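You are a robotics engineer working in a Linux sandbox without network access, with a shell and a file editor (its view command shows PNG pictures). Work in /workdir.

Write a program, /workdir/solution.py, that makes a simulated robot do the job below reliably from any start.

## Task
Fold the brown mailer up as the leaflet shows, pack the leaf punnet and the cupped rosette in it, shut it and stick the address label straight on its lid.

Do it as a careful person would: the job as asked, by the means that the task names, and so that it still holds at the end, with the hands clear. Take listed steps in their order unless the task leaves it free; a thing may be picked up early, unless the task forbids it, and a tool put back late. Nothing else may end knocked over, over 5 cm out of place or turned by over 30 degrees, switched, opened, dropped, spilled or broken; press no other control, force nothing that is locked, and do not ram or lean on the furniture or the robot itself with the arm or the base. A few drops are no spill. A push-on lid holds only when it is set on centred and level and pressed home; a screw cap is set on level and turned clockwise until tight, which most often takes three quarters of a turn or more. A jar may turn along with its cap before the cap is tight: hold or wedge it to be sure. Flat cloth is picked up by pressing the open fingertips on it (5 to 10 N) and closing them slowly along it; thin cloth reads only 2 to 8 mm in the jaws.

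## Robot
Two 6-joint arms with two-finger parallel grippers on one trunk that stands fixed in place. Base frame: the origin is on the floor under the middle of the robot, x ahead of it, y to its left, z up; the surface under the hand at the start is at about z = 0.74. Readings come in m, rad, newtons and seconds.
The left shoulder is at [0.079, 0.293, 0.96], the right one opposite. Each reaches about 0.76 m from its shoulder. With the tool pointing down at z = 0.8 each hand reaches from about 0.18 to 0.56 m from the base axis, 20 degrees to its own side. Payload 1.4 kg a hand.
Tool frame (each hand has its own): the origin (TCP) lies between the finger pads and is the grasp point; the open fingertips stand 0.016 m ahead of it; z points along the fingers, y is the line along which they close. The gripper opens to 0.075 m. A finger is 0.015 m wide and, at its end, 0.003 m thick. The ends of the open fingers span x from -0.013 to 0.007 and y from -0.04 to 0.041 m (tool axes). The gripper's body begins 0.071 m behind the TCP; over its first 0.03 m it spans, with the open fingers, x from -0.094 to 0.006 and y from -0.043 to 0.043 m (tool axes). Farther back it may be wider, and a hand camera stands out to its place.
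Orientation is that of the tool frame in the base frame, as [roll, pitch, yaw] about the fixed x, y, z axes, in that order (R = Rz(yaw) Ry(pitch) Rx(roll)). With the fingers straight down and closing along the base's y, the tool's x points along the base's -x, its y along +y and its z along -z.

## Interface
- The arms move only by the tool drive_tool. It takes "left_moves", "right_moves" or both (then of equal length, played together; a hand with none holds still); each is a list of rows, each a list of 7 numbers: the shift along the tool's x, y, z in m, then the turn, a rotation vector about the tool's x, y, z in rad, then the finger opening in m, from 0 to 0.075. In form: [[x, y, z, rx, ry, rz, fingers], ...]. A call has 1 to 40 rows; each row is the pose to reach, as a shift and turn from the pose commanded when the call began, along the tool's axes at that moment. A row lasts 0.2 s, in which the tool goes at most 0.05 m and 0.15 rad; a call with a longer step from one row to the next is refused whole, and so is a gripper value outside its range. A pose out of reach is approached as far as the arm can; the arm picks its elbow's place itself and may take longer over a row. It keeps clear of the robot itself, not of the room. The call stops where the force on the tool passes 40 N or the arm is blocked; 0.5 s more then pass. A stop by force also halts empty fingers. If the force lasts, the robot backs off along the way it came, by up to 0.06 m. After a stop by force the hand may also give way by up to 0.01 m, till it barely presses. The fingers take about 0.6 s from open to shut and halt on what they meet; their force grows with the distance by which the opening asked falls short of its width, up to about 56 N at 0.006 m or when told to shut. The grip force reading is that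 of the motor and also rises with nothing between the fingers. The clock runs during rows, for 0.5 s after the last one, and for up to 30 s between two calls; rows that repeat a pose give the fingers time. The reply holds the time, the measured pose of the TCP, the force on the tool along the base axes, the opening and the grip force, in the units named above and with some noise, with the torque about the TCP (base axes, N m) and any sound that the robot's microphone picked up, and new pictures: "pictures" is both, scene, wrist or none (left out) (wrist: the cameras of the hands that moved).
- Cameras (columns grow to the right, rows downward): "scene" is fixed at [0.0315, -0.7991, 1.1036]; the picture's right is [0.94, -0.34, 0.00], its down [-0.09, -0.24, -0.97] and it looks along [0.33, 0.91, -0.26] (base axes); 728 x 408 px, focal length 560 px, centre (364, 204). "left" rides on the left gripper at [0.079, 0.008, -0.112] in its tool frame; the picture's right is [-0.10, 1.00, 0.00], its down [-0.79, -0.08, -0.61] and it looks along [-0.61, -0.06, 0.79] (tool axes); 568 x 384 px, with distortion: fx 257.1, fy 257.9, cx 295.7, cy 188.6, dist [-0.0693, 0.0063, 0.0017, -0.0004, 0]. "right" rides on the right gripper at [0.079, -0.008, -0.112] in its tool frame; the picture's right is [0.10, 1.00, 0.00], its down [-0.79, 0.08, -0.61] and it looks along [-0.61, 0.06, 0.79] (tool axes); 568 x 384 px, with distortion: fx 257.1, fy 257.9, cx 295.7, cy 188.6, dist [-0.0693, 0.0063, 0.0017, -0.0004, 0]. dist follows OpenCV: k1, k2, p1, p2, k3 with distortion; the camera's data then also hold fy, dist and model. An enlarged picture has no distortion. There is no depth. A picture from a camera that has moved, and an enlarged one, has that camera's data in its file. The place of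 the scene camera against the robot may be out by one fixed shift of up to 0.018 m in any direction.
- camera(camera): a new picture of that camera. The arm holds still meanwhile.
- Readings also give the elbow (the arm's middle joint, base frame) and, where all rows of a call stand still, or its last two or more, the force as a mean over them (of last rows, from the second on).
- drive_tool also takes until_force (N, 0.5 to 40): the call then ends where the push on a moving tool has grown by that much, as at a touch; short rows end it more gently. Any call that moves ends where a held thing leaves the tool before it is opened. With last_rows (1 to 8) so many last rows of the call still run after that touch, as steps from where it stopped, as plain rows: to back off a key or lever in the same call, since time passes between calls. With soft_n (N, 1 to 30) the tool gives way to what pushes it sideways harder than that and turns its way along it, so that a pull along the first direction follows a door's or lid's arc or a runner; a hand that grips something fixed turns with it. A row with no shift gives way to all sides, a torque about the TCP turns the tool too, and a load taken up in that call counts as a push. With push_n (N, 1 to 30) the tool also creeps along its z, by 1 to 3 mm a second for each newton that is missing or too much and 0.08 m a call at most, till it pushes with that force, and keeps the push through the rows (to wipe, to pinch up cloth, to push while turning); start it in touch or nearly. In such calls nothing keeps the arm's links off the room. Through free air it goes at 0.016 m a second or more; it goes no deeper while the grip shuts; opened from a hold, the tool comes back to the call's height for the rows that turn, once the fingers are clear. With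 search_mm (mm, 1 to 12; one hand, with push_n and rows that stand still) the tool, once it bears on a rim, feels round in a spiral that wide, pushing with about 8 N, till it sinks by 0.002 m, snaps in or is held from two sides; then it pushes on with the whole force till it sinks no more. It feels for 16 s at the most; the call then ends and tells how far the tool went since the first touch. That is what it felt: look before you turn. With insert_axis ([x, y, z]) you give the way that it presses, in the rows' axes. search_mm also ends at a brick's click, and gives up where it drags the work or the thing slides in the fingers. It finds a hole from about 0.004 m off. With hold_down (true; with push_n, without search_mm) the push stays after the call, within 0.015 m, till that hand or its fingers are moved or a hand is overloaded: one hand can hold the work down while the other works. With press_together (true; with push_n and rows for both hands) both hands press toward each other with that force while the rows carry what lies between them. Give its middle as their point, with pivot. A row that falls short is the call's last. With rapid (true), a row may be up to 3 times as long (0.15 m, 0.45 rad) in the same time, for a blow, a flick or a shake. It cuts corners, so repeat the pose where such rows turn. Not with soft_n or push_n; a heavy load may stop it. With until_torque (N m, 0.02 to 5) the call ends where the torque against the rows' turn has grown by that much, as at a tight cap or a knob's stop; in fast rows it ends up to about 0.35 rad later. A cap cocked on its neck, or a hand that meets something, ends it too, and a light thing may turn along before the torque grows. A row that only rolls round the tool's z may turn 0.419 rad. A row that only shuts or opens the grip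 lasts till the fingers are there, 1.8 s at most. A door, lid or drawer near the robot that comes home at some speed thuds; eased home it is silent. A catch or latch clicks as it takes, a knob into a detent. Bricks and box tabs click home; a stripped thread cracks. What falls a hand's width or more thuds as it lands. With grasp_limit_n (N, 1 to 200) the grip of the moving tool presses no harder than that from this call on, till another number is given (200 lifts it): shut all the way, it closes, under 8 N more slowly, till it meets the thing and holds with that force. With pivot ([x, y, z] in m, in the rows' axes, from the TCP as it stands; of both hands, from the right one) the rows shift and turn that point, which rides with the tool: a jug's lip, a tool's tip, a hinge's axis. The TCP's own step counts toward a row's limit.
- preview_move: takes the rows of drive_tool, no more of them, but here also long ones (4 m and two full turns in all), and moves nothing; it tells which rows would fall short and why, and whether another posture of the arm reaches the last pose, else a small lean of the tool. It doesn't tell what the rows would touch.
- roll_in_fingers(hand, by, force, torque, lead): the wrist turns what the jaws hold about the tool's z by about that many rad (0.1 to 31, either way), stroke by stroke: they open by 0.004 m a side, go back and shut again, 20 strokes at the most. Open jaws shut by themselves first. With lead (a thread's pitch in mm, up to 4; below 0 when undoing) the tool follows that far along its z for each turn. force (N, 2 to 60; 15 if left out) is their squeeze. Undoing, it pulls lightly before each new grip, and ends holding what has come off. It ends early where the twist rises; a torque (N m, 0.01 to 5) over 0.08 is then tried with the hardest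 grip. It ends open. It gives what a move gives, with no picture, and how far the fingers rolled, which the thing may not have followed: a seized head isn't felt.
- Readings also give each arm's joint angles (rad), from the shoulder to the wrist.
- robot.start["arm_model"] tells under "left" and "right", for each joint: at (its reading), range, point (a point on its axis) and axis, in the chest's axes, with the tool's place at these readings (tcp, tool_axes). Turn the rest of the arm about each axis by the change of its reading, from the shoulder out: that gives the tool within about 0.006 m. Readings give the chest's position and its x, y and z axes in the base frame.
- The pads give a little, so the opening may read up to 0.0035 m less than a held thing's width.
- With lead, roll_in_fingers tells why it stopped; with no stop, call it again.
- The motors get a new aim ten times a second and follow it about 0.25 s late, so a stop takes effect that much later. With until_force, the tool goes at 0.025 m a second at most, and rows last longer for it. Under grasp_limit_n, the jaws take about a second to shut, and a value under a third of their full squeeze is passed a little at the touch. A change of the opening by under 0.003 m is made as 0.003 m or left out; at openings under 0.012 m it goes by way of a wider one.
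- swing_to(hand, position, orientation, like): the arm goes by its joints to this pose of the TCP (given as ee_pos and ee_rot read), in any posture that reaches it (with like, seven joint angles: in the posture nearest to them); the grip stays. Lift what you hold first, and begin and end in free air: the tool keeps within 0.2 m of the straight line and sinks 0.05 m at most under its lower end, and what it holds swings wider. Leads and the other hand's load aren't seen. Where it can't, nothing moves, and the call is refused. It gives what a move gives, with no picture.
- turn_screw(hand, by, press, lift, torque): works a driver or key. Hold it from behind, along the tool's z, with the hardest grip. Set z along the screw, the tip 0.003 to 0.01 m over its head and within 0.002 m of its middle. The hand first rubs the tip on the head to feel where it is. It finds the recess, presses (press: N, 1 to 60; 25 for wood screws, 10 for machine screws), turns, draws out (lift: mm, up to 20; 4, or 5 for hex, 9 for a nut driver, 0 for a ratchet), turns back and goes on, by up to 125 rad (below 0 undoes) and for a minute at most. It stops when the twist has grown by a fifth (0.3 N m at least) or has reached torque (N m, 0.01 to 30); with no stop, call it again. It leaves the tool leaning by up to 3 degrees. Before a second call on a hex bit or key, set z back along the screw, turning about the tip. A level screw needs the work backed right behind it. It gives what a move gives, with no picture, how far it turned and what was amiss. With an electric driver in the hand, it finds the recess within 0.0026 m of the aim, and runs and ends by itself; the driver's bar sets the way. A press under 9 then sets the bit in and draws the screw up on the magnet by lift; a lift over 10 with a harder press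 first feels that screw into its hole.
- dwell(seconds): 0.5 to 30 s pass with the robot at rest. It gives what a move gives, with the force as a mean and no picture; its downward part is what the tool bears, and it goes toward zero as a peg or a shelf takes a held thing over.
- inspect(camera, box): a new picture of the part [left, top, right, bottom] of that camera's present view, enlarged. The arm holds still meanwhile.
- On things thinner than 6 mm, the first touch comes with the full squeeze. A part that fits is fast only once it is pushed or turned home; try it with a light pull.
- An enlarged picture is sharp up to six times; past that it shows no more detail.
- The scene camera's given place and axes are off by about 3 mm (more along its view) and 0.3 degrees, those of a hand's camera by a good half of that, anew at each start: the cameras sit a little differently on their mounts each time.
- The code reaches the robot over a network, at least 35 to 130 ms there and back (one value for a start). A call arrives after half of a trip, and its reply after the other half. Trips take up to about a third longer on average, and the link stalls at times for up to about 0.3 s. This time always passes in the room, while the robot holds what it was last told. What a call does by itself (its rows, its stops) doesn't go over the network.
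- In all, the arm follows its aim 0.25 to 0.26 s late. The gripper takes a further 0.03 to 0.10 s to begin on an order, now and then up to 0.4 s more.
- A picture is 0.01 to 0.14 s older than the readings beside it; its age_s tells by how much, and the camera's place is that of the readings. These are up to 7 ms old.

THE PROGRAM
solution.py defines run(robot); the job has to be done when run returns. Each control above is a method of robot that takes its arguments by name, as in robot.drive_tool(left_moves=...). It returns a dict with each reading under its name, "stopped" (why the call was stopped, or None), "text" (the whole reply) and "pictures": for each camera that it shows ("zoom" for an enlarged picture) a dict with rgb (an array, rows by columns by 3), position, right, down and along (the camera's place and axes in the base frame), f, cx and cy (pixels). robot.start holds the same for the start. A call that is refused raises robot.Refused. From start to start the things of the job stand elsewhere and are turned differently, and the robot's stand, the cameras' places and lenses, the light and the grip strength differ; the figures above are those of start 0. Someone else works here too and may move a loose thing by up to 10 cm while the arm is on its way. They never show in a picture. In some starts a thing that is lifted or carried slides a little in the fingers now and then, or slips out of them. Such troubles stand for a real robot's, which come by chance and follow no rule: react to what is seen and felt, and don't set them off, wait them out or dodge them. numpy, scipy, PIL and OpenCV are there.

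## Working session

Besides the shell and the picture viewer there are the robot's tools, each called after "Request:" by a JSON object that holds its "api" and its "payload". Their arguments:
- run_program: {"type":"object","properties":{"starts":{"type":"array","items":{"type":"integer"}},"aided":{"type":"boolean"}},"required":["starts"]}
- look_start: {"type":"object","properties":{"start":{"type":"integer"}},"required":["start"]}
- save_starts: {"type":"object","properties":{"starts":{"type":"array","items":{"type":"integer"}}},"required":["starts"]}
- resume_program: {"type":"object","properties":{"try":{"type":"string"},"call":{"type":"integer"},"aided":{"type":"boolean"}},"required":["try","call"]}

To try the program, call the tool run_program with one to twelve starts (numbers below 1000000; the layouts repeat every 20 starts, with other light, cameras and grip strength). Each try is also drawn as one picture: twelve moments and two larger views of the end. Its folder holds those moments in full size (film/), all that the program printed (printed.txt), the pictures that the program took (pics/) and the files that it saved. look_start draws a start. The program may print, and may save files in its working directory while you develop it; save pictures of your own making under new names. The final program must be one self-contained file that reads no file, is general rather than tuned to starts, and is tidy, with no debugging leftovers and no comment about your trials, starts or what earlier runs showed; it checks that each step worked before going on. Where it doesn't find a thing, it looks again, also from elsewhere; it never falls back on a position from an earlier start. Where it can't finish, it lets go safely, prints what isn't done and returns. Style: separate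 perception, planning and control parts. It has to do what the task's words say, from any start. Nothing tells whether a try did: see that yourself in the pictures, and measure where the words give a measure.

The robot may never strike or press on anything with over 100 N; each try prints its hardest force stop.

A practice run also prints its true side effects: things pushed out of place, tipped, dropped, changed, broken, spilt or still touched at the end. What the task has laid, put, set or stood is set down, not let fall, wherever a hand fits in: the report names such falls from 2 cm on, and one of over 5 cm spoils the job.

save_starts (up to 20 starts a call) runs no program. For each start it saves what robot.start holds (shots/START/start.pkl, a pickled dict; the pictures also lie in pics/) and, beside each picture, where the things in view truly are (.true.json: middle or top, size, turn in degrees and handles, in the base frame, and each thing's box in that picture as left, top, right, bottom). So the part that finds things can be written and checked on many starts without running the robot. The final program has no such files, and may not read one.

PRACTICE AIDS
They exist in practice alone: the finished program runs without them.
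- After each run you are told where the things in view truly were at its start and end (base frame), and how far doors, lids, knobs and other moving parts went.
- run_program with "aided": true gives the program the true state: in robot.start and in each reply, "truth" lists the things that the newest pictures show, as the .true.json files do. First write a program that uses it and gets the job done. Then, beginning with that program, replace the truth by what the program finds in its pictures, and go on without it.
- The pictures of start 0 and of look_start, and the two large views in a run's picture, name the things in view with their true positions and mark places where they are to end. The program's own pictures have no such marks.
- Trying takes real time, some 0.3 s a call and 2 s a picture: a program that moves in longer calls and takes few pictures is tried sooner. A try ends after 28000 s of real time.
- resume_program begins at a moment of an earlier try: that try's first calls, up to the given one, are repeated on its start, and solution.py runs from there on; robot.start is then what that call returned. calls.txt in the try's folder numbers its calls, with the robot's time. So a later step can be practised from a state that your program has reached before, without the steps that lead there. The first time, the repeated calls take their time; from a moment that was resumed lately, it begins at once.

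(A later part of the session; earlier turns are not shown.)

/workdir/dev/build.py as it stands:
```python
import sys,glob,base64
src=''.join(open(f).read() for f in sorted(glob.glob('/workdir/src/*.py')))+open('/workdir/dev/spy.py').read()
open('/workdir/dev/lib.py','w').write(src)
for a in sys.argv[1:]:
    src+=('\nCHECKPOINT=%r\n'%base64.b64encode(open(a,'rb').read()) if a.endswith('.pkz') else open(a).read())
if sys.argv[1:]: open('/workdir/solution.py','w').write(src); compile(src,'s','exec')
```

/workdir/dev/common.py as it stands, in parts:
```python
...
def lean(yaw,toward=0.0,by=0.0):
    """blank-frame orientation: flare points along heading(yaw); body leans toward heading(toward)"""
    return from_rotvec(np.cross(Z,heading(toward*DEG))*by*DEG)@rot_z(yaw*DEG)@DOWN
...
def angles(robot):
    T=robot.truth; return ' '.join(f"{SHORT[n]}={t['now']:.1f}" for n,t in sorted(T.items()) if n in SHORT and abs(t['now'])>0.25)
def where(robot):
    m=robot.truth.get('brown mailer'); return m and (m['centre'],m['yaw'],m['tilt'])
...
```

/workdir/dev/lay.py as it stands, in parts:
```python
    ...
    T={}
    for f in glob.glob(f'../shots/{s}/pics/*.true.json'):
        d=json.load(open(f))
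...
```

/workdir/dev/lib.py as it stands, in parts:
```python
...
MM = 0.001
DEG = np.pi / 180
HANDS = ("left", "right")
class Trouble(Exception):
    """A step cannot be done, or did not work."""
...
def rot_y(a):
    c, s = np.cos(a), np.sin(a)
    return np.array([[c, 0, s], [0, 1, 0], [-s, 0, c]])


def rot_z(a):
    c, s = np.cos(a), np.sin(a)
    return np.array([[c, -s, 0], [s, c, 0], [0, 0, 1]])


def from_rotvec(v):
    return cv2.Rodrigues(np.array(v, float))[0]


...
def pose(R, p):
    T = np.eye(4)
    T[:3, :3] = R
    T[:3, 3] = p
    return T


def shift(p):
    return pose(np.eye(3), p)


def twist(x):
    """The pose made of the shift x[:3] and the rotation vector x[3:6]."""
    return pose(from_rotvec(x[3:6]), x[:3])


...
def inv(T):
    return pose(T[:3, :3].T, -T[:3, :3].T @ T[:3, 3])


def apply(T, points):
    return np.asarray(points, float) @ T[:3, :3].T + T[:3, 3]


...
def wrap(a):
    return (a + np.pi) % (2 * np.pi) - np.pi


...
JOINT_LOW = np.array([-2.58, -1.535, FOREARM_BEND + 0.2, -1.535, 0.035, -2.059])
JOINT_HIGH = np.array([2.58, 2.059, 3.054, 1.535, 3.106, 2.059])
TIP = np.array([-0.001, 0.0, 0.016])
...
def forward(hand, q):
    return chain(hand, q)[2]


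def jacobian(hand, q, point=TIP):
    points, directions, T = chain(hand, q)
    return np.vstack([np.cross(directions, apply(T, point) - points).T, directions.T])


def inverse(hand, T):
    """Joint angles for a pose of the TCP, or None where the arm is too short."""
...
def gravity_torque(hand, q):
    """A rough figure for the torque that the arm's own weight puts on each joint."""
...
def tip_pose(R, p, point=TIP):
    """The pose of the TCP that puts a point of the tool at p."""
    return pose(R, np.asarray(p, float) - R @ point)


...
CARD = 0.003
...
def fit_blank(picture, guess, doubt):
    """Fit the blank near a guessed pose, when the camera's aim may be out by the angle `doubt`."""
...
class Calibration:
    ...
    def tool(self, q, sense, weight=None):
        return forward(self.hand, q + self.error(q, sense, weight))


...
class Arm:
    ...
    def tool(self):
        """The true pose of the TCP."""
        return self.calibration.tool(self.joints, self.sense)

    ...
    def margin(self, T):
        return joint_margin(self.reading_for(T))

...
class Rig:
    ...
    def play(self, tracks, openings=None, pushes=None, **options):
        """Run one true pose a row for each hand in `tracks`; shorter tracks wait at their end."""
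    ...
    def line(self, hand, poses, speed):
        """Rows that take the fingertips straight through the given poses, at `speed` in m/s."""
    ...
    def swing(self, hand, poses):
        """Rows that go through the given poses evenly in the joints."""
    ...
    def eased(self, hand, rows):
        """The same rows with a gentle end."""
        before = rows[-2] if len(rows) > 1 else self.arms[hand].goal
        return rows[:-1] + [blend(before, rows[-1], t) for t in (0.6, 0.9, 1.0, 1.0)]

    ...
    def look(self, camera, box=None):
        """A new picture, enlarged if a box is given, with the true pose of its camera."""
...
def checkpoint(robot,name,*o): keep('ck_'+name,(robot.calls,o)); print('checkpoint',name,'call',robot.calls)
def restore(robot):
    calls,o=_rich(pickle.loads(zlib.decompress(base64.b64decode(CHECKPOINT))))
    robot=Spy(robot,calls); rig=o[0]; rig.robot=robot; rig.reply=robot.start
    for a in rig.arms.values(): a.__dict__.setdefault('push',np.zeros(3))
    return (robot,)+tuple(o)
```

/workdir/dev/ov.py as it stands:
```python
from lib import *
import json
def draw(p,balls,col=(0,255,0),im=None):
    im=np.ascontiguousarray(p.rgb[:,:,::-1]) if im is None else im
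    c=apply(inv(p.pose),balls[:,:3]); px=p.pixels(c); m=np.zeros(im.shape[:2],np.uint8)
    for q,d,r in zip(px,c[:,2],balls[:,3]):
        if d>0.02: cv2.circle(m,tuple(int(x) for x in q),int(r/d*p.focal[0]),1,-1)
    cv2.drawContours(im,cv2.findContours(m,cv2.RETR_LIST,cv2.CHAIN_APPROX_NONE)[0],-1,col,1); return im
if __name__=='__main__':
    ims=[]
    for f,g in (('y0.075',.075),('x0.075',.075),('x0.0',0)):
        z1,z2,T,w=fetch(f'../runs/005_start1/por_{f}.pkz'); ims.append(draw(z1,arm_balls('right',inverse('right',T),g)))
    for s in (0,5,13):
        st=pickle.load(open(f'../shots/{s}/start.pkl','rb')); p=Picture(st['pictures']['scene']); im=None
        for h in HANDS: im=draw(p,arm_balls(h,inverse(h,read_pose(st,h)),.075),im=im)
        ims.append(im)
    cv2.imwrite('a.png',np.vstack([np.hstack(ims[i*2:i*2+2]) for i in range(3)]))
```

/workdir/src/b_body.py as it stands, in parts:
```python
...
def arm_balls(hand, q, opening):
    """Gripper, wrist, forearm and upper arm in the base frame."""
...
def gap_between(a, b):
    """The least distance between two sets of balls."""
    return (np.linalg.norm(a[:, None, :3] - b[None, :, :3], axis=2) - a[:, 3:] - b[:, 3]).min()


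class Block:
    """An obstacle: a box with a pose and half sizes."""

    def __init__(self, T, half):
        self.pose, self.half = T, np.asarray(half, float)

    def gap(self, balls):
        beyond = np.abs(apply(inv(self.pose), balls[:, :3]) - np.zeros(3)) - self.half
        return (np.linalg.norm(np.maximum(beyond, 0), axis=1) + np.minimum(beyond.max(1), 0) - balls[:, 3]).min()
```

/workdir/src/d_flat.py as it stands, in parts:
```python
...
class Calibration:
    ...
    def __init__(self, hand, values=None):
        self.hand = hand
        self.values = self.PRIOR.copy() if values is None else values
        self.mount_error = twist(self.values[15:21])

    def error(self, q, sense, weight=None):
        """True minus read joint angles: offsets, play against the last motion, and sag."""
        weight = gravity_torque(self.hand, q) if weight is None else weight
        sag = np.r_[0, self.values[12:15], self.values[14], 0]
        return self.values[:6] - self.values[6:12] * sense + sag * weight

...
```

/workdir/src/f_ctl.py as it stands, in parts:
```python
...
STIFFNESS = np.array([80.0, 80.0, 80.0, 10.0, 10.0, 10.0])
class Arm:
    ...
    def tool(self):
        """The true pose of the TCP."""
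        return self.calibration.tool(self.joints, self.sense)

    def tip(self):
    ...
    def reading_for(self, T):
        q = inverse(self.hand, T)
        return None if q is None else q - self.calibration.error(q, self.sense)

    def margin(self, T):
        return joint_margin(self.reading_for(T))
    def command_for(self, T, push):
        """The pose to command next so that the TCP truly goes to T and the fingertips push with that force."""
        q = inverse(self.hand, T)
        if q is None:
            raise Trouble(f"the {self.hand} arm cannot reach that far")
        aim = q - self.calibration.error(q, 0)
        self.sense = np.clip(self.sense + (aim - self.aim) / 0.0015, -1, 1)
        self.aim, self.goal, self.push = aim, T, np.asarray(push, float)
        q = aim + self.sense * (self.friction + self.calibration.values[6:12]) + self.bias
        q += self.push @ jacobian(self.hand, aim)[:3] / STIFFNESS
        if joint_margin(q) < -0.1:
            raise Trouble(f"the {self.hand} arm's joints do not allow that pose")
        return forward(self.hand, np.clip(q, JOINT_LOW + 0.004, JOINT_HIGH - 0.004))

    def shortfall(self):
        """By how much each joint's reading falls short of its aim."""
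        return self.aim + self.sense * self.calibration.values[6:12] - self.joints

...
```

View /workdir/dev/a.png

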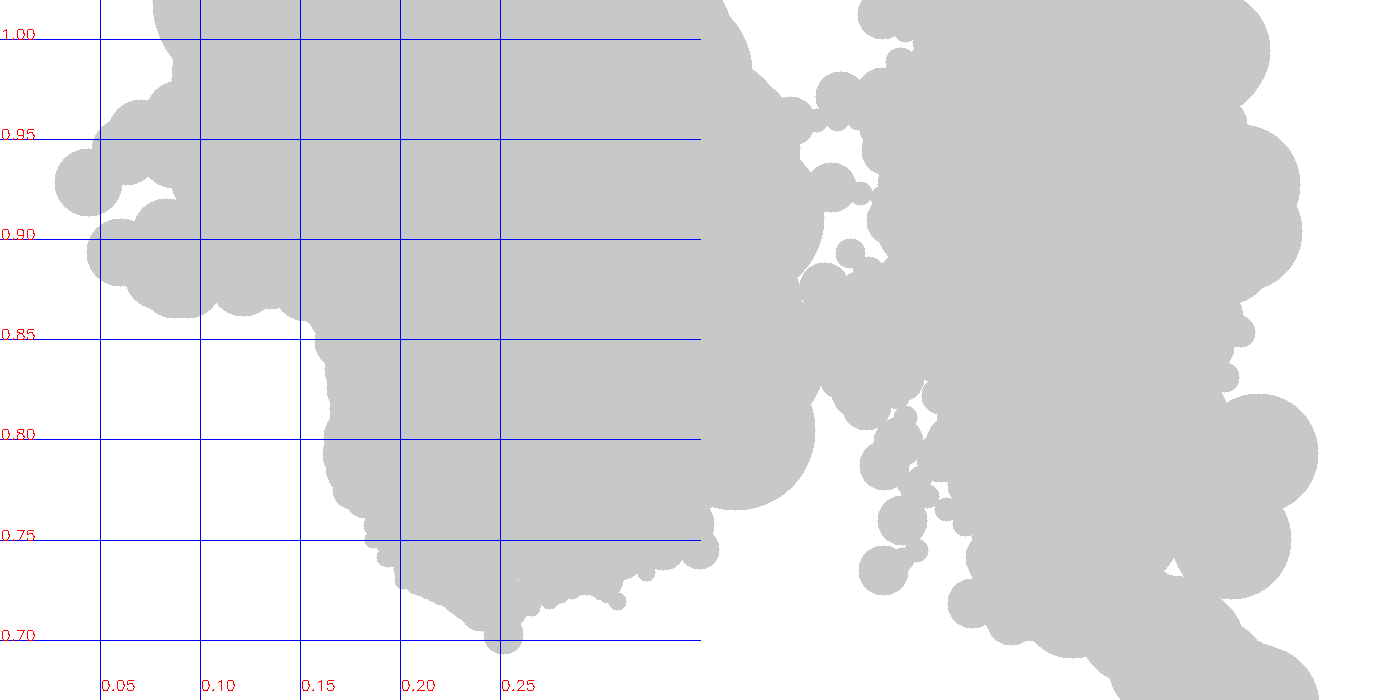

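```bash
cd /workdir
python3 - <<'E'
s=open('src/b_body.py').read()
s=s[:s.index('class Block:')]+'''class Blocks:
    """Obstacles as named boxes, each with a pose and half sizes."""

    def __init__(self, boxes):
        self.names = list(boxes)
        self.inverse = np.array([inv(T) for T, _ in boxes.values()])
        self.half = np.array([half for _, half in boxes.values()], float)

    def gaps(self, balls):
        """The least distance of the balls from each box."""
        local = balls[:, :3] @ self.inverse[:, :3, :3].transpose(0, 2, 1) + self.inverse[:, None, :3, 3]
        beyond = np.abs(local) - self.half[:, None]
        return (np.linalg.norm(np.maximum(beyond, 0), axis=2) + np.minimum(beyond.max(2), 0) - balls[:, 3]).min(1)


PLINTH = (shift([0.0, 0.0, 0.82]), (0.172, 0.55, 0.045))
'''
open('src/b_body.py','w').write(s)
E
cat > src/b_box.py <<'E'


# ======================================================================
# The mailer: panels on creases. Its frame has u to the right, v toward the lid and w up.
# ======================================================================

class Panel:
    """A panel of the blank: its outline when flat, and the crease on which it folds up (given in mm)."""

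    def __init__(self, parent, crease, outward, outline):
        self.parent = parent
        self.outward = np.array([*outward, 0.0])
        self.axis = np.cross(self.outward, Z)
        self.crease = self.outward * crease * MM
        self.outline = np.c_[np.array(outline) * MM, np.zeros(len(outline))]

    def fold(self, angle):
        R = from_rotvec(self.axis * angle)
        return pose(R, self.crease - R @ self.crease)


def mirrored(half):
    return [*half, *((-u, v) for u, v in half[::-1])]


PANELS = {
    "base": Panel(None, 0, (0, 1), mirrored([(83.3, -49), (83.3, 49)])),
    "front": Panel("base", 49, (0, -1), mirrored([(80, -49), (80, -112.9), (11.5, -112.9), (8, -104)])),
    "back": Panel("base", 49, (0, 1), mirrored([(80, 49), (80, 112.9), (72.3, 112.9), (72.3, 111.6)])),
    "lid": Panel("back", 111.6, (0, 1), mirrored([(72.2, 111.6), (72.2, 206.4)])),
    "tuck": Panel("lid", 206.4, (0, 1), mirrored([(67.6, 206.4), (67.6, 245), (66.2, 251), (61.4, 258.6),
                                                  (54, 263.7), (48, 265)]))}
SIDE = {"left": -1, "right": 1}
for side_name, side_sign in SIDE.items():
    for part, holder, place, corners in (
            ("outer", "base", 83.3, [(83.3, -50.6), (147.6, -50.6), (147.6, 50.6), (83.3, 50.6)]),
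            ("top", side_name + " outer", 146.3, [(146.3, -46.5), (153.1, -46.5), (153.1, 46.5), (146.3, 46.5)]),
            ("inner", side_name + " top", 153.1, [(153.1, -46.5), (214.6, -43.7), (214.6, 43.7), (153.1, 46.5)]),
            ("front ear", "front", 80, [(80, -53.3), (80, -110.2), (100.3, -109.3), (125.1, -94.6), (125.1, -56.9),
                                        (121.3, -53.3)]),
            ("back ear", "back", 80, [(80, 53.3), (121.3, 53.3), (125.1, 56.9), (125.1, 94.6), (100.3, 109.3),
                                      (80, 110.2)]),
            ("wing", "lid", 72.2, [(72.2, 116.4), (81, 117.1), (90.6, 120.7), (106, 131.8), (126.3, 155.8),
                                   (126.3, 182.1), (72.2, 201.4)])):
        PANELS[f"{side_name} {part}"] = Panel(holder, place, (side_sign, 0), [(side_sign * u, v) for u, v in corners])


class Mailer:
    """Where the mailer is, and how far each crease is folded."""

    def __init__(self, T, angles=None):
        self.pose = T
        self.angles = {name: 0.0 for name in PANELS} | (angles or {})

    def folded(self, angles):
        return Mailer(self.pose, self.angles | angles)

    def poses(self):
        """For each panel, what takes its points from the flat blank to the base frame."""
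        poses = {None: self.pose}
        for name, panel in PANELS.items():
            poses[name] = poses[panel.parent] @ panel.fold(self.angles[name])
        return poses

    def boxes(self):
        poses, boxes = self.poses(), {}
        for name, panel in PANELS.items():
            low, high = panel.outline.min(0), panel.outline.max(0)
            boxes[name] = (poses[name] @ shift((low + high) / 2), (high - low) / 2 + Z * CARD / 2)
        return boxes
E
cat > src/e_plan.py <<'E'


# ======================================================================
# Planning: free ways for the arms
# ======================================================================

class Room:
    """What one arm has to keep clear of."""

    def __init__(self, hand, boxes, other_arm, opening):
        self.hand, self.other_arm, self.opening = hand, other_arm, opening
        self.blocks = Blocks(boxes)

    def gaps(self, q):
        balls = arm_balls(self.hand, q, self.opening)
        return np.append(self.blocks.gaps(balls), gap_between(balls, self.other_arm) - 0.01)

    def way(self, start, goal, room=0.015):
        """Joint angles from start to goal with free straight stretches between them."""
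        near = [(q, np.minimum(self.gaps(q) - 0.002, room)) for q in (start, goal)]

        def free(q):
            need = np.minimum(*(least + 0.06 * np.abs(q - end).max() for end, least in near))
            return (self.gaps(q) >= np.minimum(need, room)).all()

        def joined(a, b):
            count = int(np.abs(b - a).max() / 0.035) + 1
            return all(free(a + (b - a) * k / count) for k in sorted(range(1, count + 1), key=lambda k: -(k & -k)))

        if joined(start, goal):
            return [goal]
        random = np.random.default_rng(0)
        trees = [[(start, None)], [(goal, None)]]
        for attempt in range(4000):
            grown, other = trees[attempt % 2], trees[1 - attempt % 2]
            aim = start + (goal - start) * random.uniform() + random.normal(size=6) * (0.25 + attempt / 3000)
            aim = np.clip(aim, JOINT_LOW + 0.1, JOINT_HIGH - 0.1)
            parent = min(grown, key=lambda node: np.linalg.norm(node[0] - aim))
            q = parent[0] + (aim - parent[0]) * min(1, 0.4 / np.linalg.norm(aim - parent[0]))
            if joined(parent[0], q):
                grown.append((q, parent))
                meeting = min(other, key=lambda node: np.linalg.norm(node[0] - q))
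                if joined(q, meeting[0]):
                    halves = [lineage(grown[-1]), lineage(meeting)][::1 - 2 * (attempt % 2)]
                    return straightened(halves[0][::-1] + halves[1], joined)
        raise Trouble(f"the {self.hand} arm finds no free way")


def lineage(node):
    return [] if node is None else [node[0]] + lineage(node[1])


def straightened(way, joined):
    """The way without its start and without the corners that can be cut."""
    kept, at = [], 0
    while at < len(way) - 1:
        at = next(k for k in range(len(way) - 1, at, -1) if k == at + 1 or joined(way[at], way[k]))
        kept.append(way[at])
    return kept
E
cat >> dev/common.py <<'E'
LONG={'front wall':'front','back wall':'back','lid':'lid','tuck flap':'tuck'}
for _s in('left','right'):
    for _n,_k in(('outer wall','outer'),('wall top','top'),('inner wall','inner'),('front ear','front ear'),('back ear','back ear'),('lid wing','wing')): LONG[_s+' '+_n]=_s+' '+_k
TABLE=(shift([0.5,0,0.64]),(1,1,0.1))
class Lab:
    """experiments in the box frame (mm), with truth for the box state"""
    def __init__(s,robot,rig,M,things): s.robot,s.rig,s.M,s.things=robot,rig,M,things
    def P(s,R,p,pt=TIP): return s.M.pose@tip_pose(R,np.array(p,float)*MM,pt)
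    def F(s,f): return np.array(f,float)@s.M.pose[:3,:3].T
    def loc(s,h,pt=TIP): return (apply(inv(s.M.pose)@s.rig[h].tool(),pt)*1000).round(1)
    def force(s,h): return (s.rig[h].force@s.M.pose[:3,:3]).round(1)
    def room(s,h,g=None):
        o=s.rig['left' if h=='right' else 'right']
        return Room(h,{'table':TABLE,'plinth':PLINTH}|s.things|s.M.boxes(),arm_balls(o.hand,inverse(o.hand,o.tool()),o.width),s.rig[h].width if g is None else g)
    def go(s,h,T,g=None):
        a=s.rig[h]; g=a.opening if g is None else g; q=inverse(h,T); assert a.margin(T)>0,('margin',a.margin(T),q)
        way=s.room(h,max(g,a.width)).way(inverse(h,a.goal),q)
        s.rig.play({h:s.rig.eased(h,s.rig.swing(h,[forward(h,q) for q in way]))},{h:g},{h:[0,0,0]})
    def path(s,h,Ts,speed=0.04,g=None,f=None,ease=True,**o):
        rows=s.rig.line(h,Ts,speed); rows=s.rig.eased(h,rows) if ease else rows
        return s.rig.play({h:rows},None if g is None else {h:g},None if f is None else {h:s.F(f)},**o)
    def hold(s,h,R,p,g,f=16):
        s.go(h,s.P(R,[p[0],p[1],35]),g); s.path(h,[s.P(R,[p[0],p[1],2])])
        s.rig.play({h:[s.rig[h].goal]*5},None,{h:[[0,0,-f*k] for k in (.2,.45,.7,1,1)]})
    def unhold(s,h,up=40):
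        a=s.rig[h]; s.rig.play({h:[a.goal]*3+s.rig.line(h,[shift([0,0,up*MM])@a.goal],0.06)},None,{h:[a.push*.6,a.push*.3,[0,0,0]]})
    def see(s,tag='',pictures='both',move=True):
        r=s.robot; r.drive_tool(**{h+'_moves':[[0,0,0,0,0,0,s.rig[h].opening]] for h in HANDS},pictures=pictures); s.take(move); print(tag,f'#{r.calls}',angles(r),where(r))
    def take(s,move=True):
        T=s.robot.truth
        for n,t in T.items():
            if n in LONG: s.M.angles[LONG[n]]=t['now']*DEG
        if move and 'brown mailer' in T:
            m=T['brown mailer']; yaw=m['yaw']*DEG; yaw+=np.pi*(np.sin(yaw)>0); new=pose(rot_z(yaw),[*m['centre'][:2],0.7415])
            A=[(PANELS[LONG[n]],t['pivot']) for n,t in T.items() if n in LONG]
            if np.linalg.norm(new[:2,3]-s.M.pose[:2,3])>0.0015 or abs(wrap(yaw-np.arctan2(s.M.pose[1,0],s.M.pose[0,0])))>0.7*DEG: s.M.pose=new
    def save(s,name): checkpoint(s.robot,name,s.rig,s.M,s.things)
def lab(robot):
    robot,rig,M,things=restore(robot); return Lab(robot,rig,M,things)
E
cat > dev/e8.py <<'E'
def run(robot):
    robot,rig,B=restore(robot)
    things={'feeder':(pose(rot_z(-106*DEG),[0.464,-0.439,0.777]),(.06,.059,.038)),'label':(pose(rot_z(-106*DEG),[0.419,-0.427,0.815]),(.045,.036,.003)),
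      'board':(pose(rot_z(-59*DEG),[0.4,0.256,0.755]),(.11,.11,.02)),'leaflet':(pose(rot_y(0.45),[0.72,0.03,0.86]),(.03,.25,.15))}
    L=Lab(robot,rig,Mailer(B),things); R=lean(60,240,10)
    L.hold('left',R,(0,0),0.07,5)
    goal=pose(rot_z(-90*DEG),[0.345,-0.02,B[2,3]]); rel=inv(B)@rig['left'].goal
    rig.play({'left':rig.eased('left',rig.line('left',[goal@rel],0.04))}); L.unhold('left',70); L.see('dragged')
    p=rig.look('left'); f=fit_blank(p,L.M.pose,1*DEG); print(f.matched,f.share,(p.pose@f.pose)[:3,3]*1000,np.arctan2((p.pose@f.pose)[1,0],(p.pose@f.pose)[0,0])/DEG)
    L.save('dragged')
    L.hold('left',lean(0,180,42),(40,-12),0.05,18); print(L.loc('left'),L.force('left'))
    h='right'; R=lean(180,90,10)
    L.go(h,L.P(R,[97,117,30]),0.0); L.path(h,[L.P(R,[97,117,-1])],0.03); print(L.loc(h),L.force(h)); L.see('in gap','wrist',False)
    rows=rig.line(h,[L.P(R,[97,111,-2])],0.015); rows+=rows[-1:]*3
    rig.play({h:rows},None,{h:[L.F([0,-6*min(1,k/4),-1.5]) for k in range(len(rows))]}); print(L.loc(h),L.force(h))
    for a0,a1 in ((0,8),(8,16),(16,28),(28,40),(40,55)):
        A=np.linspace(a0,a1,6)[1:]*DEG
        rig.play({h:[L.P(lean(180,90,10-a/DEG*0.5),[97,49+62*np.cos(a),62*np.sin(a)-1.5]) for a in A]},None,{h:[L.F([0,-6*np.cos(a),-6*np.sin(a)]) for a in A]},pictures='wrist'); print(a1,L.loc(h),L.force(h),angles(robot),where(robot))
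    L.see()
E
python3 dev/build.py runs/005_start1/ck_cal.pkz dev/common.py dev/e8.py
```

```text
(no output)
```

Request:
{"api": "resume_program", "payload": {"try": "005_start1", "call": 39, "aided": true}}

```text
start 1: the program ran to its end; ended at 116 s after 20 calls; force stops 0; side effects: post box is still touched; picture: runs/016_start1/film.png
truly, at the start (base frame, m): brown mailer middle [0.282, -0.097, 0.741], turned -84.0 degrees; leaf punnet middle [0.357, 0.23, 0.76], turned -59.0 degrees; brown mailer inside top [0.286, -0.096, 0.743], turned -84.0 degrees; cupped rosette middle [0.442, 0.282, 0.763], turned -59.0 degrees; address label middle [0.419, -0.427, 0.815], turned -106.0 degrees; brown mailer right back ear middle [0.371, -0.189, 0.741], turned to 0.0 degrees (shut 90.0, open 0.0); brown mailer right outer wall middle [0.294, -0.211, 0.741], turned to -0.0 degrees (shut 90.0, open 0.0); brown mailer left inner wall middle [0.264, 0.086, 0.741], turned to -0.0 degrees (shut 90.0, open 0.0); brown mailer right wall top middle [0.298, -0.246, 0.741], turned to -0.0 degrees (shut 90.0, open 0.0); brown mailer left wall top middle [0.267, 0.052, 0.741], turned to -0.0 degrees (shut 90.0, open 0.0); brown mailer back wall middle [0.363, -0.088, 0.741], turned to -0.0 degrees (shut 90.0, open 0.0); brown mailer right inner wall middle [0.301, -0.28, 0.741], turned to -0.0 degrees (shut 90.0, open 0.0); brown mailer right lid wing middle [0.45, -0.175, 0.741], turned to 0.0 degrees (shut 90.0, open 0.0); brown mailer left outer wall middle [0.271, 0.018, 0.741], turned to -0.0 degrees (shut 90.0, open 0.0); brown mailer left back ear middle [0.351, 0.012, 0.741], turned to 0.0 degrees (shut 90.0, open 0.0); brown mailer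 right front ear middle [0.214, -0.206, 0.741], turned to -0.0 degrees (shut 90.0, open 0.0)
truly, at the end (base frame, m): brown mailer middle [0.316, -0.076, 0.741], turned -83.0 degrees; leaf punnet middle [0.357, 0.231, 0.76], turned -59.0 degrees; brown mailer inside top [0.32, -0.076, 0.743], turned -83.0 degrees; address label middle [0.419, -0.427, 0.815], turned -106.0 degrees; brown mailer right back ear middle [0.406, -0.168, 0.741], turned to 0.0 degrees (shut 90.0, open 0.0); brown mailer front wall middle [0.236, -0.086, 0.742], turned to 0.0 degrees (shut 90.0, open 0.0); brown mailer right lid wing middle [0.485, -0.152, 0.742], turned to 0.0 degrees (shut 90.0, open 0.0); brown mailer right outer wall middle [0.329, -0.191, 0.742], turned to 0.0 degrees (shut 90.0, open 0.0); brown mailer back wall middle [0.396, -0.067, 0.742], turned to -0.0 degrees (shut 90.0, open 0.0); brown mailer right front ear middle [0.249, -0.186, 0.742], turned to 0.0 degrees (shut 90.0, open 0.0); brown mailer right wall top middle [0.333, -0.225, 0.742], turned to 0.0 degrees (shut 90.0, open 0.0); brown mailer lid middle [0.474, -0.058, 0.742], turned to 0.1 degrees (shut 90.0, open 0.0); brown mailer right inner wall middle [0.337, -0.259, 0.742], turned to 0.0 degrees (shut 90.0, open 0.0); brown mailer left outer wall middle [0.303, 0.038, 0.742], turned to 0.1 degrees (shut 90.0, open 0.0); brown mailer left front ear middle [0.226, 0.015, 0.742], turned to 0.0 degrees (shut 90.0, open 0.0); brown mailer left back ear middle [0.383, 0.033, 0.742], turned to 0.0 degrees (shut 90.0, open 0.0)
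truly, parts that move: brown mailer right back ear turns from 90 (shut) to 0 (open) degrees: 0 at the start, 0 to 0.1 on the way, 0 at the end; brown mailer right outer wall turns from 90 (shut) to 0 (open) degrees: -0 at the start, -0 to -0 on the way, 0 at the end; brown mailer left inner wall turns from 90 (shut) to 0 (open) degrees: -0 at the start, -0 to -0 on the way, 0 at the end; brown mailer right wall top turns from 90 (shut) to 0 (open) degrees: -0 at the start, -0 to -0 on the way, 0 at the end; brown mailer left wall top turns from 90 (shut) to 0 (open) degrees: -0 at the start, -0 to 0.1 on the way, 0.1 at the end; brown mailer back wall turns from 90 (shut) to 0 (open) degrees: -0 at the start, -0 to -0 on the way, -0 at the end; brown mailer right inner wall turns from 90 (shut) to 0 (open) degrees: -0 at the start, -0 to -0 on the way, 0 at the end; brown mailer right lid wing turns from 90 (shut) to 0 (open) degrees: 0 at the start, 0 to 0 on the way, 0 at the end
  !! 41 None ["left hand out of reach, approached as far as the arm can: row 5 (row 5: the arm would meet the robot's body; short by 0.003 m and 0.0 rad)"]
  !! 42 None ["left hand out of reach, approached as far as the arm can: row 1 (row 1: the arm would meet the robot's body; short by 0.003 m and 0.0 rad)"]
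dragged #45  ([0.314, -0.066, 0.741], -84.0, 0)
313 0.7924050632911392 [311.71 -65.02 740.78] -84.60883122460392
checkpoint dragged call 46
[ 36.9 -19.7  -6.1] [-3.8  0.1 26.8]
[ 94.9 118.6   3. ] [1.4 0.2 2.2]
in gap #52  ([0.316, -0.076, 0.741], -83.0, 0)
[ 93.2 104.6   2.2] [-0.6  6.6  3.7]
8 [100.7  69.9   3.9] [-1.6  5.4  0.9]  ([0.316, -0.076, 0.741], -83.0, 0)
16 [105.   56.6   3.9] [-1.3  3.6 -0.3]  ([0.316, -0.076, 0.741], -83.0, 0)
28 [105.7  65.2   8.7] [-0.7  5.8 -2.2]  ([0.316, -0.076, 0.741], -83.0, 0)
40 [106.2  77.3  18.9] [-0.1  9.4 -3.8]  ([0.316, -0.076, 0.741], -83.0, 0)
55 [105.8  89.6  36.5] [ 1.8 14.2 -4.2]  ([0.316, -0.076, 0.741], -83.0, 0)
 #59  ([0.316, -0.076, 0.741], -83.0, 0)
```

```bash
cd /workdir; python3 - <<'E'
s=open('src/f_ctl.py').read()
s=s.replace('''        return self.calibration.tool(self.joints, self.sense)
''','''        return self.calibration.tool(self.joints, self.sense, self.load(self.joints, self.push))

    def load(self, q, push):
        """The torque that bends each joint."""
        return gravity_torque(self.hand, q) - push @ jacobian(self.hand, q)[:3]
''')
s=s.replace('''        aim = q - self.calibration.error(q, 0)
        self.sense''','''        aim = q - self.calibration.error(q, 0)
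        self.sense''')
s=s.replace('''        q += self.push @ jacobian(self.hand, aim)[:3] / STIFFNESS
''','''        q += self.push @ jacobian(self.hand, q0)[:3] * (1 / STIFFNESS + self.calibration.sag)
''')
s=s.replace('''        q = inverse(self.hand, T)
        if q is None:
            raise Trouble(f"the {self.hand} arm cannot reach that far")
        aim = q - self.calibration.error(q, 0)''','''        q0 = inverse(self.hand, T)
        if q0 is None:
            raise Trouble(f"the {self.hand} arm cannot reach that far")
        aim = q0 - self.calibration.error(q0, 0)''')
open('src/f_ctl.py','w').write(s)
s=open('src/d_flat.py').read()
s=s.replace('''        self.mount_error = twist(self.values[15:21])
''','''        self.mount_error = twist(self.values[15:21])

    @property
    def sag(self):
        return np.r_[self.values[12], self.values[12:15], self.values[14], self.values[14]]
''').replace('''        sag = np.r_[0, self.values[12:15], self.values[14], 0]
        return self.values[:6] - self.values[6:12] * sense + sag * weight''','''        return self.values[:6] - self.values[6:12] * sense + self.sag * weight''')
open('src/d_flat.py','w').write(s)
E
cat > dev/e8.py <<'E'
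def run(robot):
    L=lab(robot); robot,rig=L.robot,L.rig; h='left'; print(rig[h].calibration.sag/DEG)
    L.hold('left',lean(30,210,5),(0,0),0.07,5); B=L.M.pose
    goal=pose(rot_z(-90*DEG),[0.345,-0.02,B[2,3]]); rel=inv(B)@rig['left'].goal
    rig.play({'left':rig.eased('left',rig.line('left',[goal@rel],0.04))}); L.see('drag'); L.unhold('left',70); L.see('dragged'); L.save('dragged')
    for le in (42,25,0):
        R=lean(0,180,le); L.go(h,L.P(R,[30,-12,35]),0.05); L.path(h,[L.P(R,[30,-12,3+5*np.sin(le*DEG)])]); print(le,L.loc(h),L.force(h)); L.see('','scene',False)
        for f in (3,6,12,18,12,6,0):
            a=rig[h].push; rig.play({h:[rig[h].goal]*5},None,{h:[a+(np.array([0,0,-f])-a)*k for k in (.3,.6,1,1,1)]},pictures='scene'); print('  ',f,L.loc(h),L.force(h),where(robot),(rig[h].shortfall()/DEG).round(1))
        L.unhold(h); L.see('up','scene')
E
python3 dev/build.py runs/016_start1/ck_dragged.pkz dev/common.py dev/e8.py
```

```text
(no output)
```

Request:
{"api": "resume_program", "payload": {"try": "016_start1", "call": 46, "aided": true}}

```text
start 1: the program ran to its end; ended at 165 s after 43 calls; force stops 0; side effects: none; picture: runs/017_start1/film.png
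truly, at the start (base frame, m): brown mailer middle [0.282, -0.097, 0.741], turned -84.0 degrees; leaf punnet middle [0.357, 0.23, 0.76], turned -59.0 degrees; brown mailer inside top [0.286, -0.096, 0.743], turned -84.0 degrees; cupped rosette middle [0.442, 0.282, 0.763], turned -59.0 degrees; address label middle [0.419, -0.427, 0.815], turned -106.0 degrees; brown mailer right back ear middle [0.371, -0.189, 0.741], turned to 0.0 degrees (shut 90.0, open 0.0); brown mailer right outer wall middle [0.294, -0.211, 0.741], turned to -0.0 degrees (shut 90.0, open 0.0); brown mailer left inner wall middle [0.264, 0.086, 0.741], turned to -0.0 degrees (shut 90.0, open 0.0); brown mailer right wall top middle [0.298, -0.246, 0.741], turned to -0.0 degrees (shut 90.0, open 0.0); brown mailer left wall top middle [0.267, 0.052, 0.741], turned to -0.0 degrees (shut 90.0, open 0.0); brown mailer back wall middle [0.363, -0.088, 0.741], turned to -0.0 degrees (shut 90.0, open 0.0); brown mailer right inner wall middle [0.301, -0.28, 0.741], turned to -0.0 degrees (shut 90.0, open 0.0); brown mailer right lid wing middle [0.45, -0.175, 0.741], turned to 0.0 degrees (shut 90.0, open 0.0); brown mailer left outer wall middle [0.271, 0.018, 0.741], turned to -0.0 degrees (shut 90.0, open 0.0); brown mailer left back ear middle [0.351, 0.012, 0.741], turned to 0.0 degrees (shut 90.0, open 0.0); brown mailer right front ear middle [0.214, -0.206, 0.741], turned to -0.0 degrees (shut 90.0, open 0.0)
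truly, at the end (base frame, m): brown mailer middle [0.341, -0.065, 0.742], turned -75.0 degrees; leaf punnet middle [0.357, 0.231, 0.76], turned -59.0 degrees; brown mailer inside top [0.345, -0.064, 0.743], turned -75.0 degrees; cupped rosette middle [0.443, 0.283, 0.763], turned -59.0 degrees; address label middle [0.419, -0.427, 0.815], turned -106.0 degrees; brown mailer front wall middle [0.263, -0.085, 0.742], turned to 0.0 degrees (shut 90.0, open 0.0); brown mailer right outer wall middle [0.37, -0.176, 0.742], turned to 0.0 degrees (shut 90.0, open 0.0); brown mailer back wall middle [0.419, -0.044, 0.741], turned to -0.0 degrees (shut 90.0, open 0.0); brown mailer right front ear middle [0.29, -0.183, 0.742], turned to 0.0 degrees (shut 90.0, open 0.0); brown mailer right back ear middle [0.443, -0.143, 0.742], turned to 0.0 degrees (shut 90.0, open 0.0); brown mailer right wall top middle [0.378, -0.21, 0.742], turned to -0.0 degrees (shut 90.0, open 0.0); brown mailer left outer wall middle [0.312, 0.047, 0.742], turned to 0.1 degrees (shut 90.0, open 0.0); brown mailer left front ear middle [0.239, 0.014, 0.742], turned to 0.0 degrees (shut 90.0, open 0.0); brown mailer left back ear middle [0.392, 0.053, 0.742], turned to 0.0 degrees (shut 90.0, open 0.0); brown mailer right inner wall middle [0.387, -0.243, 0.742], turned to -0.0 degrees (shut 90.0, open 0.0); brown mailer lid middle [0.495, -0.025, 0.741], turned to 0.0 degrees (shut 90.0, open 0.0)
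truly, parts that move: brown mailer right back ear turns from 90 (shut) to 0 (open) degrees: 0 at the start, 0 to 0 on the way, 0 at the end; brown mailer right outer wall turns from 90 (shut) to 0 (open) degrees: -0 at the start, -0 to -0 on the way, 0 at the end; brown mailer left inner wall turns from 90 (shut) to 0 (open) degrees: -0 at the start, -0 to 0.1 on the way, 0.1 at the end; brown mailer right wall top turns from 90 (shut) to 0 (open) degrees: -0 at the start, -0 to -0 on the way, -0 at the end; brown mailer left wall top turns from 90 (shut) to 0 (open) degrees: -0 at the start, -0 to 0.2 on the way, 0.2 at the end; brown mailer back wall turns from 90 (shut) to 0 (open) degrees: -0 at the start, -0 to -0 on the way, -0 at the end; brown mailer right inner wall turns from 90 (shut) to 0 (open) degrees: -0 at the start, -0 to -0 on the way, -0 at the end; brown mailer right lid wing turns from 90 (shut) to 0 (open) degrees: 0 at the start, 0 to 0 on the way, 0 at the end
6   5.9] [-3.9 -0.5 22. ] ([0.341, -0.064, 0.741], -75.0, 0) [ 0.4 -0.5 -0.8  1.1 -0.2 -0.3]
   18 [ 29.1 -16.5   0.7] [-5.2 -2.2 26.3] ([0.341, -0.064, 0.741], -75.0, 0) [ 0.3 -1.2 -1.   0.8 -0.2 -0.4]
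   12 [ 32.5 -16.    5.9] [-4.4 -0.3 22. ] ([0.341, -0.064, 0.741], -75.0, 0) [ 0.4 -0.5 -0.7  1.  -0.4 -0.3]
   6 [ 32.8 -15.7   6. ] [-5.8 -0.9 17. ] ([0.341, -0.064, 0.741], -75.0, 0) [ 0.4 -0.3 -0.7  1.4 -0.5 -0.2]
   0 [ 32.5 -16.2   5.5] [-2.   0.5  6.5] ([0.341, -0.065, 0.741], -75.0, 0) [ 0.3 -0.2 -0.7  1.8 -0.7 -0.2]
up #65  ([0.341, -0.064, 0.742], -75.0, 0)
25 [ 21.9 -14.5   3.4] [-3.1  0.2  7.9]
 #68  ([0.341, -0.065, 0.741], -75.0, 0)
   3 [ 22.3 -14.5   3.4] [-4.6  0.6 12.4] ([0.341, -0.065, 0.741], -75.0, 0) [ 0.3  0.2 -0.5 -1.4  0.8 -0.2]
   6 [ 22.6 -14.3   3.6] [-4.1  1.4 16.6] ([0.341, -0.065, 0.741], -75.0, 0) [ 0.3  0.1 -0.6 -1.4  0.9 -0.1]
   12 [ 23.4 -14.2   4.3] [-3.1 -0.6 21.5] ([0.341, -0.065, 0.741], -75.0, 0) [ 0.3 -0.  -0.6 -1.4  0.9 -0.2]
   18 [ 20.2 -15.6  -0. ] [-2.2  0.8 27.4] ([0.341, -0.065, 0.741], -75.0, 0) [ 0.3 -0.6 -1.  -1.4  0.9 -0.2]
   12 [ 23.5 -14.3   4.2] [-3.5  0.8 23.6] ([0.341, -0.065, 0.741], -75.0, 0) [ 0.3 -0.  -0.6 -1.4  0.9 -0.2]
   6 [ 22.7 -14.2   3.7] [-4.2  0.8 18.4] ([0.341, -0.065, 0.741], -75.0, 0) [ 0.3  0.1 -0.6 -1.3  0.9 -0.1]
   0 [ 22.3 -14.5   3.5] [-3.9  0.1 13.3] ([0.341, -0.065, 0.741], -75.0, 0) [ 0.3  0.3 -0.6 -1.2  0.8 -0. ]
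up #77  ([0.341, -0.065, 0.742], -75.0, 0)
0 [ 23.4 -16.    0.8] [0.  1.3 6.4]
 #80  ([0.341, -0.065, 0.741], -75.0, 0)
   3 [ 23.4 -15.9   0.8] [-2.4 -0.2  9.8] ([0.341, -0.065, 0.741], -75.0, 0) [ 0.4  0.8 -2.5  0.5  0.7  0.7]
   6 [ 23.6 -16.2   1.1] [-5.1 -1.  11.2] ([0.341, -0.065, 0.741], -75.0, 0) [ 0.4  0.5 -2.1  0.2  0.6  0.7]
   12 [ 23.8 -16.4   1.7] [-3.6 -0.4 19.3] ([0.341, -0.065, 0.741], -75.0, 0) [ 0.4  1.2 -3.6  1.4  0.5  0.7]
   18 [ 24.3 -16.2   2. ] [-1.3  1.5 25. ] ([0.341, -0.065, 0.741], -75.0, 0) [ 0.4  0.5 -2.7  0.9  0.4  0.8]
   12 [ 23.8 -16.3   1.5] [-3.2 -0.4 17.3] ([0.341, -0.065, 0.741], -75.0, 0) [ 0.4 -0.2 -1.  -0.5  0.5  0.7]
   6 [ 23.8 -15.8   0.7] [-1.5  0.6 14.3] ([0.341, -0.065, 0.741], -75.0, 0) [ 0.4 -0.1 -1.  -0.5  0.5  0.7]
   0 [ 23.6 -16.    0.7] [4.3 2.6 7.7] ([0.341, -0.065, 0.741], -75.0, 0) [ 0.4  0.4 -1.6 -0.2  0.6  0.7]
  !! 88 None ['left hand out of reach, approached as far as the arm can: row 6 (row 6: the arm would meet the other arm; short by 0.011 m and 0.0 rad)']
up #89  ([0.341, -0.065, 0.742], -75.0, 0)
```

```bash
cd /workdir; head -12 runs/017_start1/printed.txt; cat runs/017_start1/calls.txt | sed -n 46,58p | cut -c1-150
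```

```text
[0.07 0.07 0.03 0.41 0.41 0.41]
drag #51  ([0.335, -0.059, 0.741], -77.0, 0)
dragged #53  ([0.339, -0.057, 0.742], -76.0, 0)
checkpoint dragged call 53
42 [ 31.5 -16.3   5.5] [-2.3  0.2  5.9]
 #56  ([0.341, -0.064, 0.742], -75.0, 0)
   3 [ 32.3 -15.8   5.7] [-2.2 -0.2 10. ] ([0.341, -0.064, 0.741], -75.0, 0) [ 0.5 -0.2 -0.6  1.2 -0.2 -0.3]
   6 [ 32.8 -15.5   6. ] [-3.5  0.9 15.5] ([0.341, -0.064, 0.741], -75.0, 0) [ 0.4 -0.3 -0.7  1.4 -0.2 -0.3]
   12 [ 32.5 -15.6   5.9] [-3.9 -0.5 22. ] ([0.341, -0.064, 0.741], -75.0, 0) [ 0.4 -0.5 -0.8  1.1 -0.2 -0.3]
   18 [ 29.1 -16.5   0.7] [-5.2 -2.2 26.3] ([0.341, -0.064, 0.741], -75.0, 0) [ 0.3 -1.2 -1.   0.8 -0.2 -0.4]
   12 [ 32.5 -16.    5.9] [-4.4 -0.3 22. ] ([0.341, -0.064, 0.741], -75.0, 0) [ 0.4 -0.5 -0.7  1.  -0.4 -0.3]
   6 [ 32.8 -15.7   6. ] [-5.8 -0.9 17. ] ([0.341, -0.064, 0.741], -75.0, 0) [ 0.4 -0.3 -0.7  1.4 -0.5 -0.2]
46 90.5 s camera
47 92.7 s drive_tool
48 95.0 s drive_tool
49 96.6 s drive_tool
50 99.2 s drive_tool
51 100.0 s drive_tool
52 102.4 s drive_tool
53 103.3 s drive_tool
54 107.3 s drive_tool
55 109.3 s drive_tool
56 110.1 s drive_tool
57 111.7 s drive_tool
58 113.4 s drive_tool
```

View /workdir/runs/017_start1/film.png

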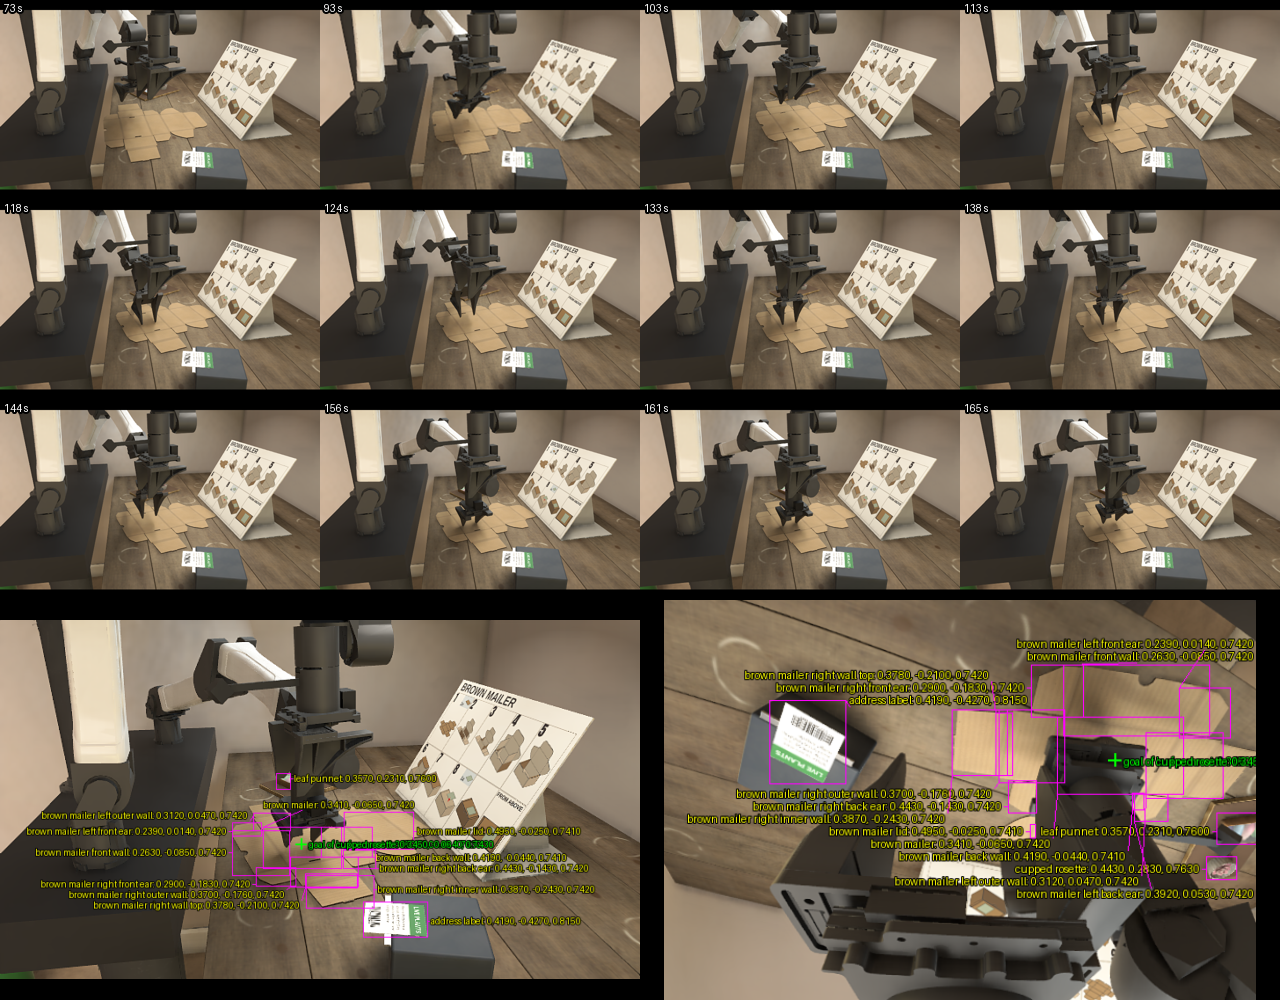

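```bash
cd /workdir
cd dev; cat > piv.py <<'E'
from lib import *
import json,glob
exec(open('common.py').read())
from collections import defaultdict
d=defaultdict(list)
for s in range(20):
  T={}
  for f in glob.glob(f'../shots/{s}/pics/*.true.json'):
    j=json.load(open(f))
    for t in (j if isinstance(j,list) else j['things']): T[t['name'].replace('brown mailer ','')]=t
  m=T['brown mailer']; yaw=m['yaw']*DEG; yaw+=np.pi*(np.sin(yaw)>0); B=pose(rot_z(yaw),m['centre'])
  for n,t in T.items():
    if n in LONG: d[LONG[n]].append(np.r_[apply(inv(B),t['pivot'])[:2],apply(inv(B),t['handles'][0])[:2] if 'handles' in t else [0,0]]*1000)
for n in d: print(n,np.mean(d[n],0).round(1),len(d[n]))
E
python3 piv.py; cd ..; python3 - <<'E'
s=open('dev/common.py').read()
a=s.index("            A=[(PANELS"); b=s.index("    def save(s")
s=s[:a]+'''            Q=Mailer(np.eye(4),s.M.angles).poses(); A=[np.zeros(3)]; Bs=[m['centre']]
            for n,t in T.items():
                if n in LONG:
                    k=LONG[n]; p=PANELS[k].crease+[0,(-0.081 if 'front' in k else 0.081) if 'ear' in k else 0.159 if 'wing' in k else 0,0]
                    A.append(apply(Q[k],p)); Bs.append(t['pivot'])
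            A=np.array(A); Bs=np.array(Bs)
            r=least_squares(lambda x:np.r_[(A@rot_z(x[2]).T+[x[0],x[1],0]-Bs)[:,:2].ravel(),0.06*(x[2]-yaw)],[*m['centre'][:2],yaw]).x
            s.M.pose=pose(rot_z(r[2]),[r[0],r[1],0.7415])
'''+s[b:]
s=s.replace("print(tag,f'#{r.calls}',angles(r),where(r))","print(tag,f'#{r.calls}',angles(r),(s.M.pose[:2,3]*1000).round(1),round(np.arctan2(s.M.pose[1,0],s.M.pose[0,0])/DEG,1),(where(r) or [0,0,'?'])[2])")
open('dev/common.py','w').write(s)
E
cat > dev/e8.py <<'E'
def run(robot):
    L=lab(robot); robot,rig=L.robot,L.rig
    L.things['board']=(pose(rot_z(-59*DEG),[0.4,0.256,0.755]),(.065,.11,.02))
    L.hold('left',lean(30,210,5),(0,0),0.07,5); B=L.M.pose
    goal=pose(rot_z(-90*DEG),[0.335,-0.09,B[2,3]]); rel=inv(B)@rig['left'].goal
    rig.play({'left':rig.eased('left',rig.line('left',[goal@rel],0.04))}); L.unhold('left',70); L.see('dragged'); L.save('dragged')
    L.hold('left',lean(0,180,40),(35,-12),0.05,14); print(L.loc('left'),L.force('left')); L.see('held'); L.save('held')
    h='right'; R=lean(180,90,10)
    L.go(h,L.P(R,[98,117,30]),0.0); L.path(h,[L.P(R,[98,117,-1])],0.03); print(L.loc(h),L.force(h)); L.see('in gap','wrist',False)
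    rows=rig.line(h,[L.P(R,[97,111,-2])],0.015); rows+=rows[-1:]*3
    rig.play({h:rows},None,{h:[L.F([0,-5*min(1,k/4),-1.5]) for k in range(len(rows))]}); print(L.loc(h),L.force(h))
    for a0,a1 in ((0,8),(8,16),(16,28),(28,40),(40,55)):
        A=np.linspace(a0,a1,6)[1:]*DEG
        rig.play({h:[L.P(lean(180,90,10-a/DEG*0.5),[97,49+62*np.cos(a),62*np.sin(a)-1.5]) for a in A]},None,{h:[L.F([0,-5*np.cos(a),-5*np.sin(a)]) for a in A]},pictures='wrist'); print(a1,L.loc(h),L.force(h),angles(robot),where(robot))
    L.see()
E
python3 dev/build.py runs/016_start1/ck_dragged.pkz dev/common.py dev/e8.py
```

```text
back [ 0.1 48.9  0.   0. ] 14
right back ear [ 79.9  81.2 117.   75.2] 15
left inner [-153.1    0.  -207.3   -0.1] 16
lid [  0.2 111.6   0.    0. ] 5
right wing [ 72.1 157.7 117.9 167.9] 11
left top [-146.3    0.     0.     0. ] 17
right outer [83.3  0.1  0.   0. ] 20
left outer [-83.3  -0.    0.    0. ] 15
left front ear [ -80.   -81.6 -116.9  -75.4] 10
tuck [ -0.3 206.4  -0.  254.4] 2
left back ear [ -80.1   81.2 -117.1   75.1] 12
right top [146.3   0.1   0.    0. ] 19
right inner [153.    0.1 207.1   0.2] 16
right front ear [ 79.9 -81.2 116.9 -75.2] 18
front [  0.  -48.9   0.    0. ] 12
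left wing [ -72.5  157.7 -118.4  167.8] 4
```

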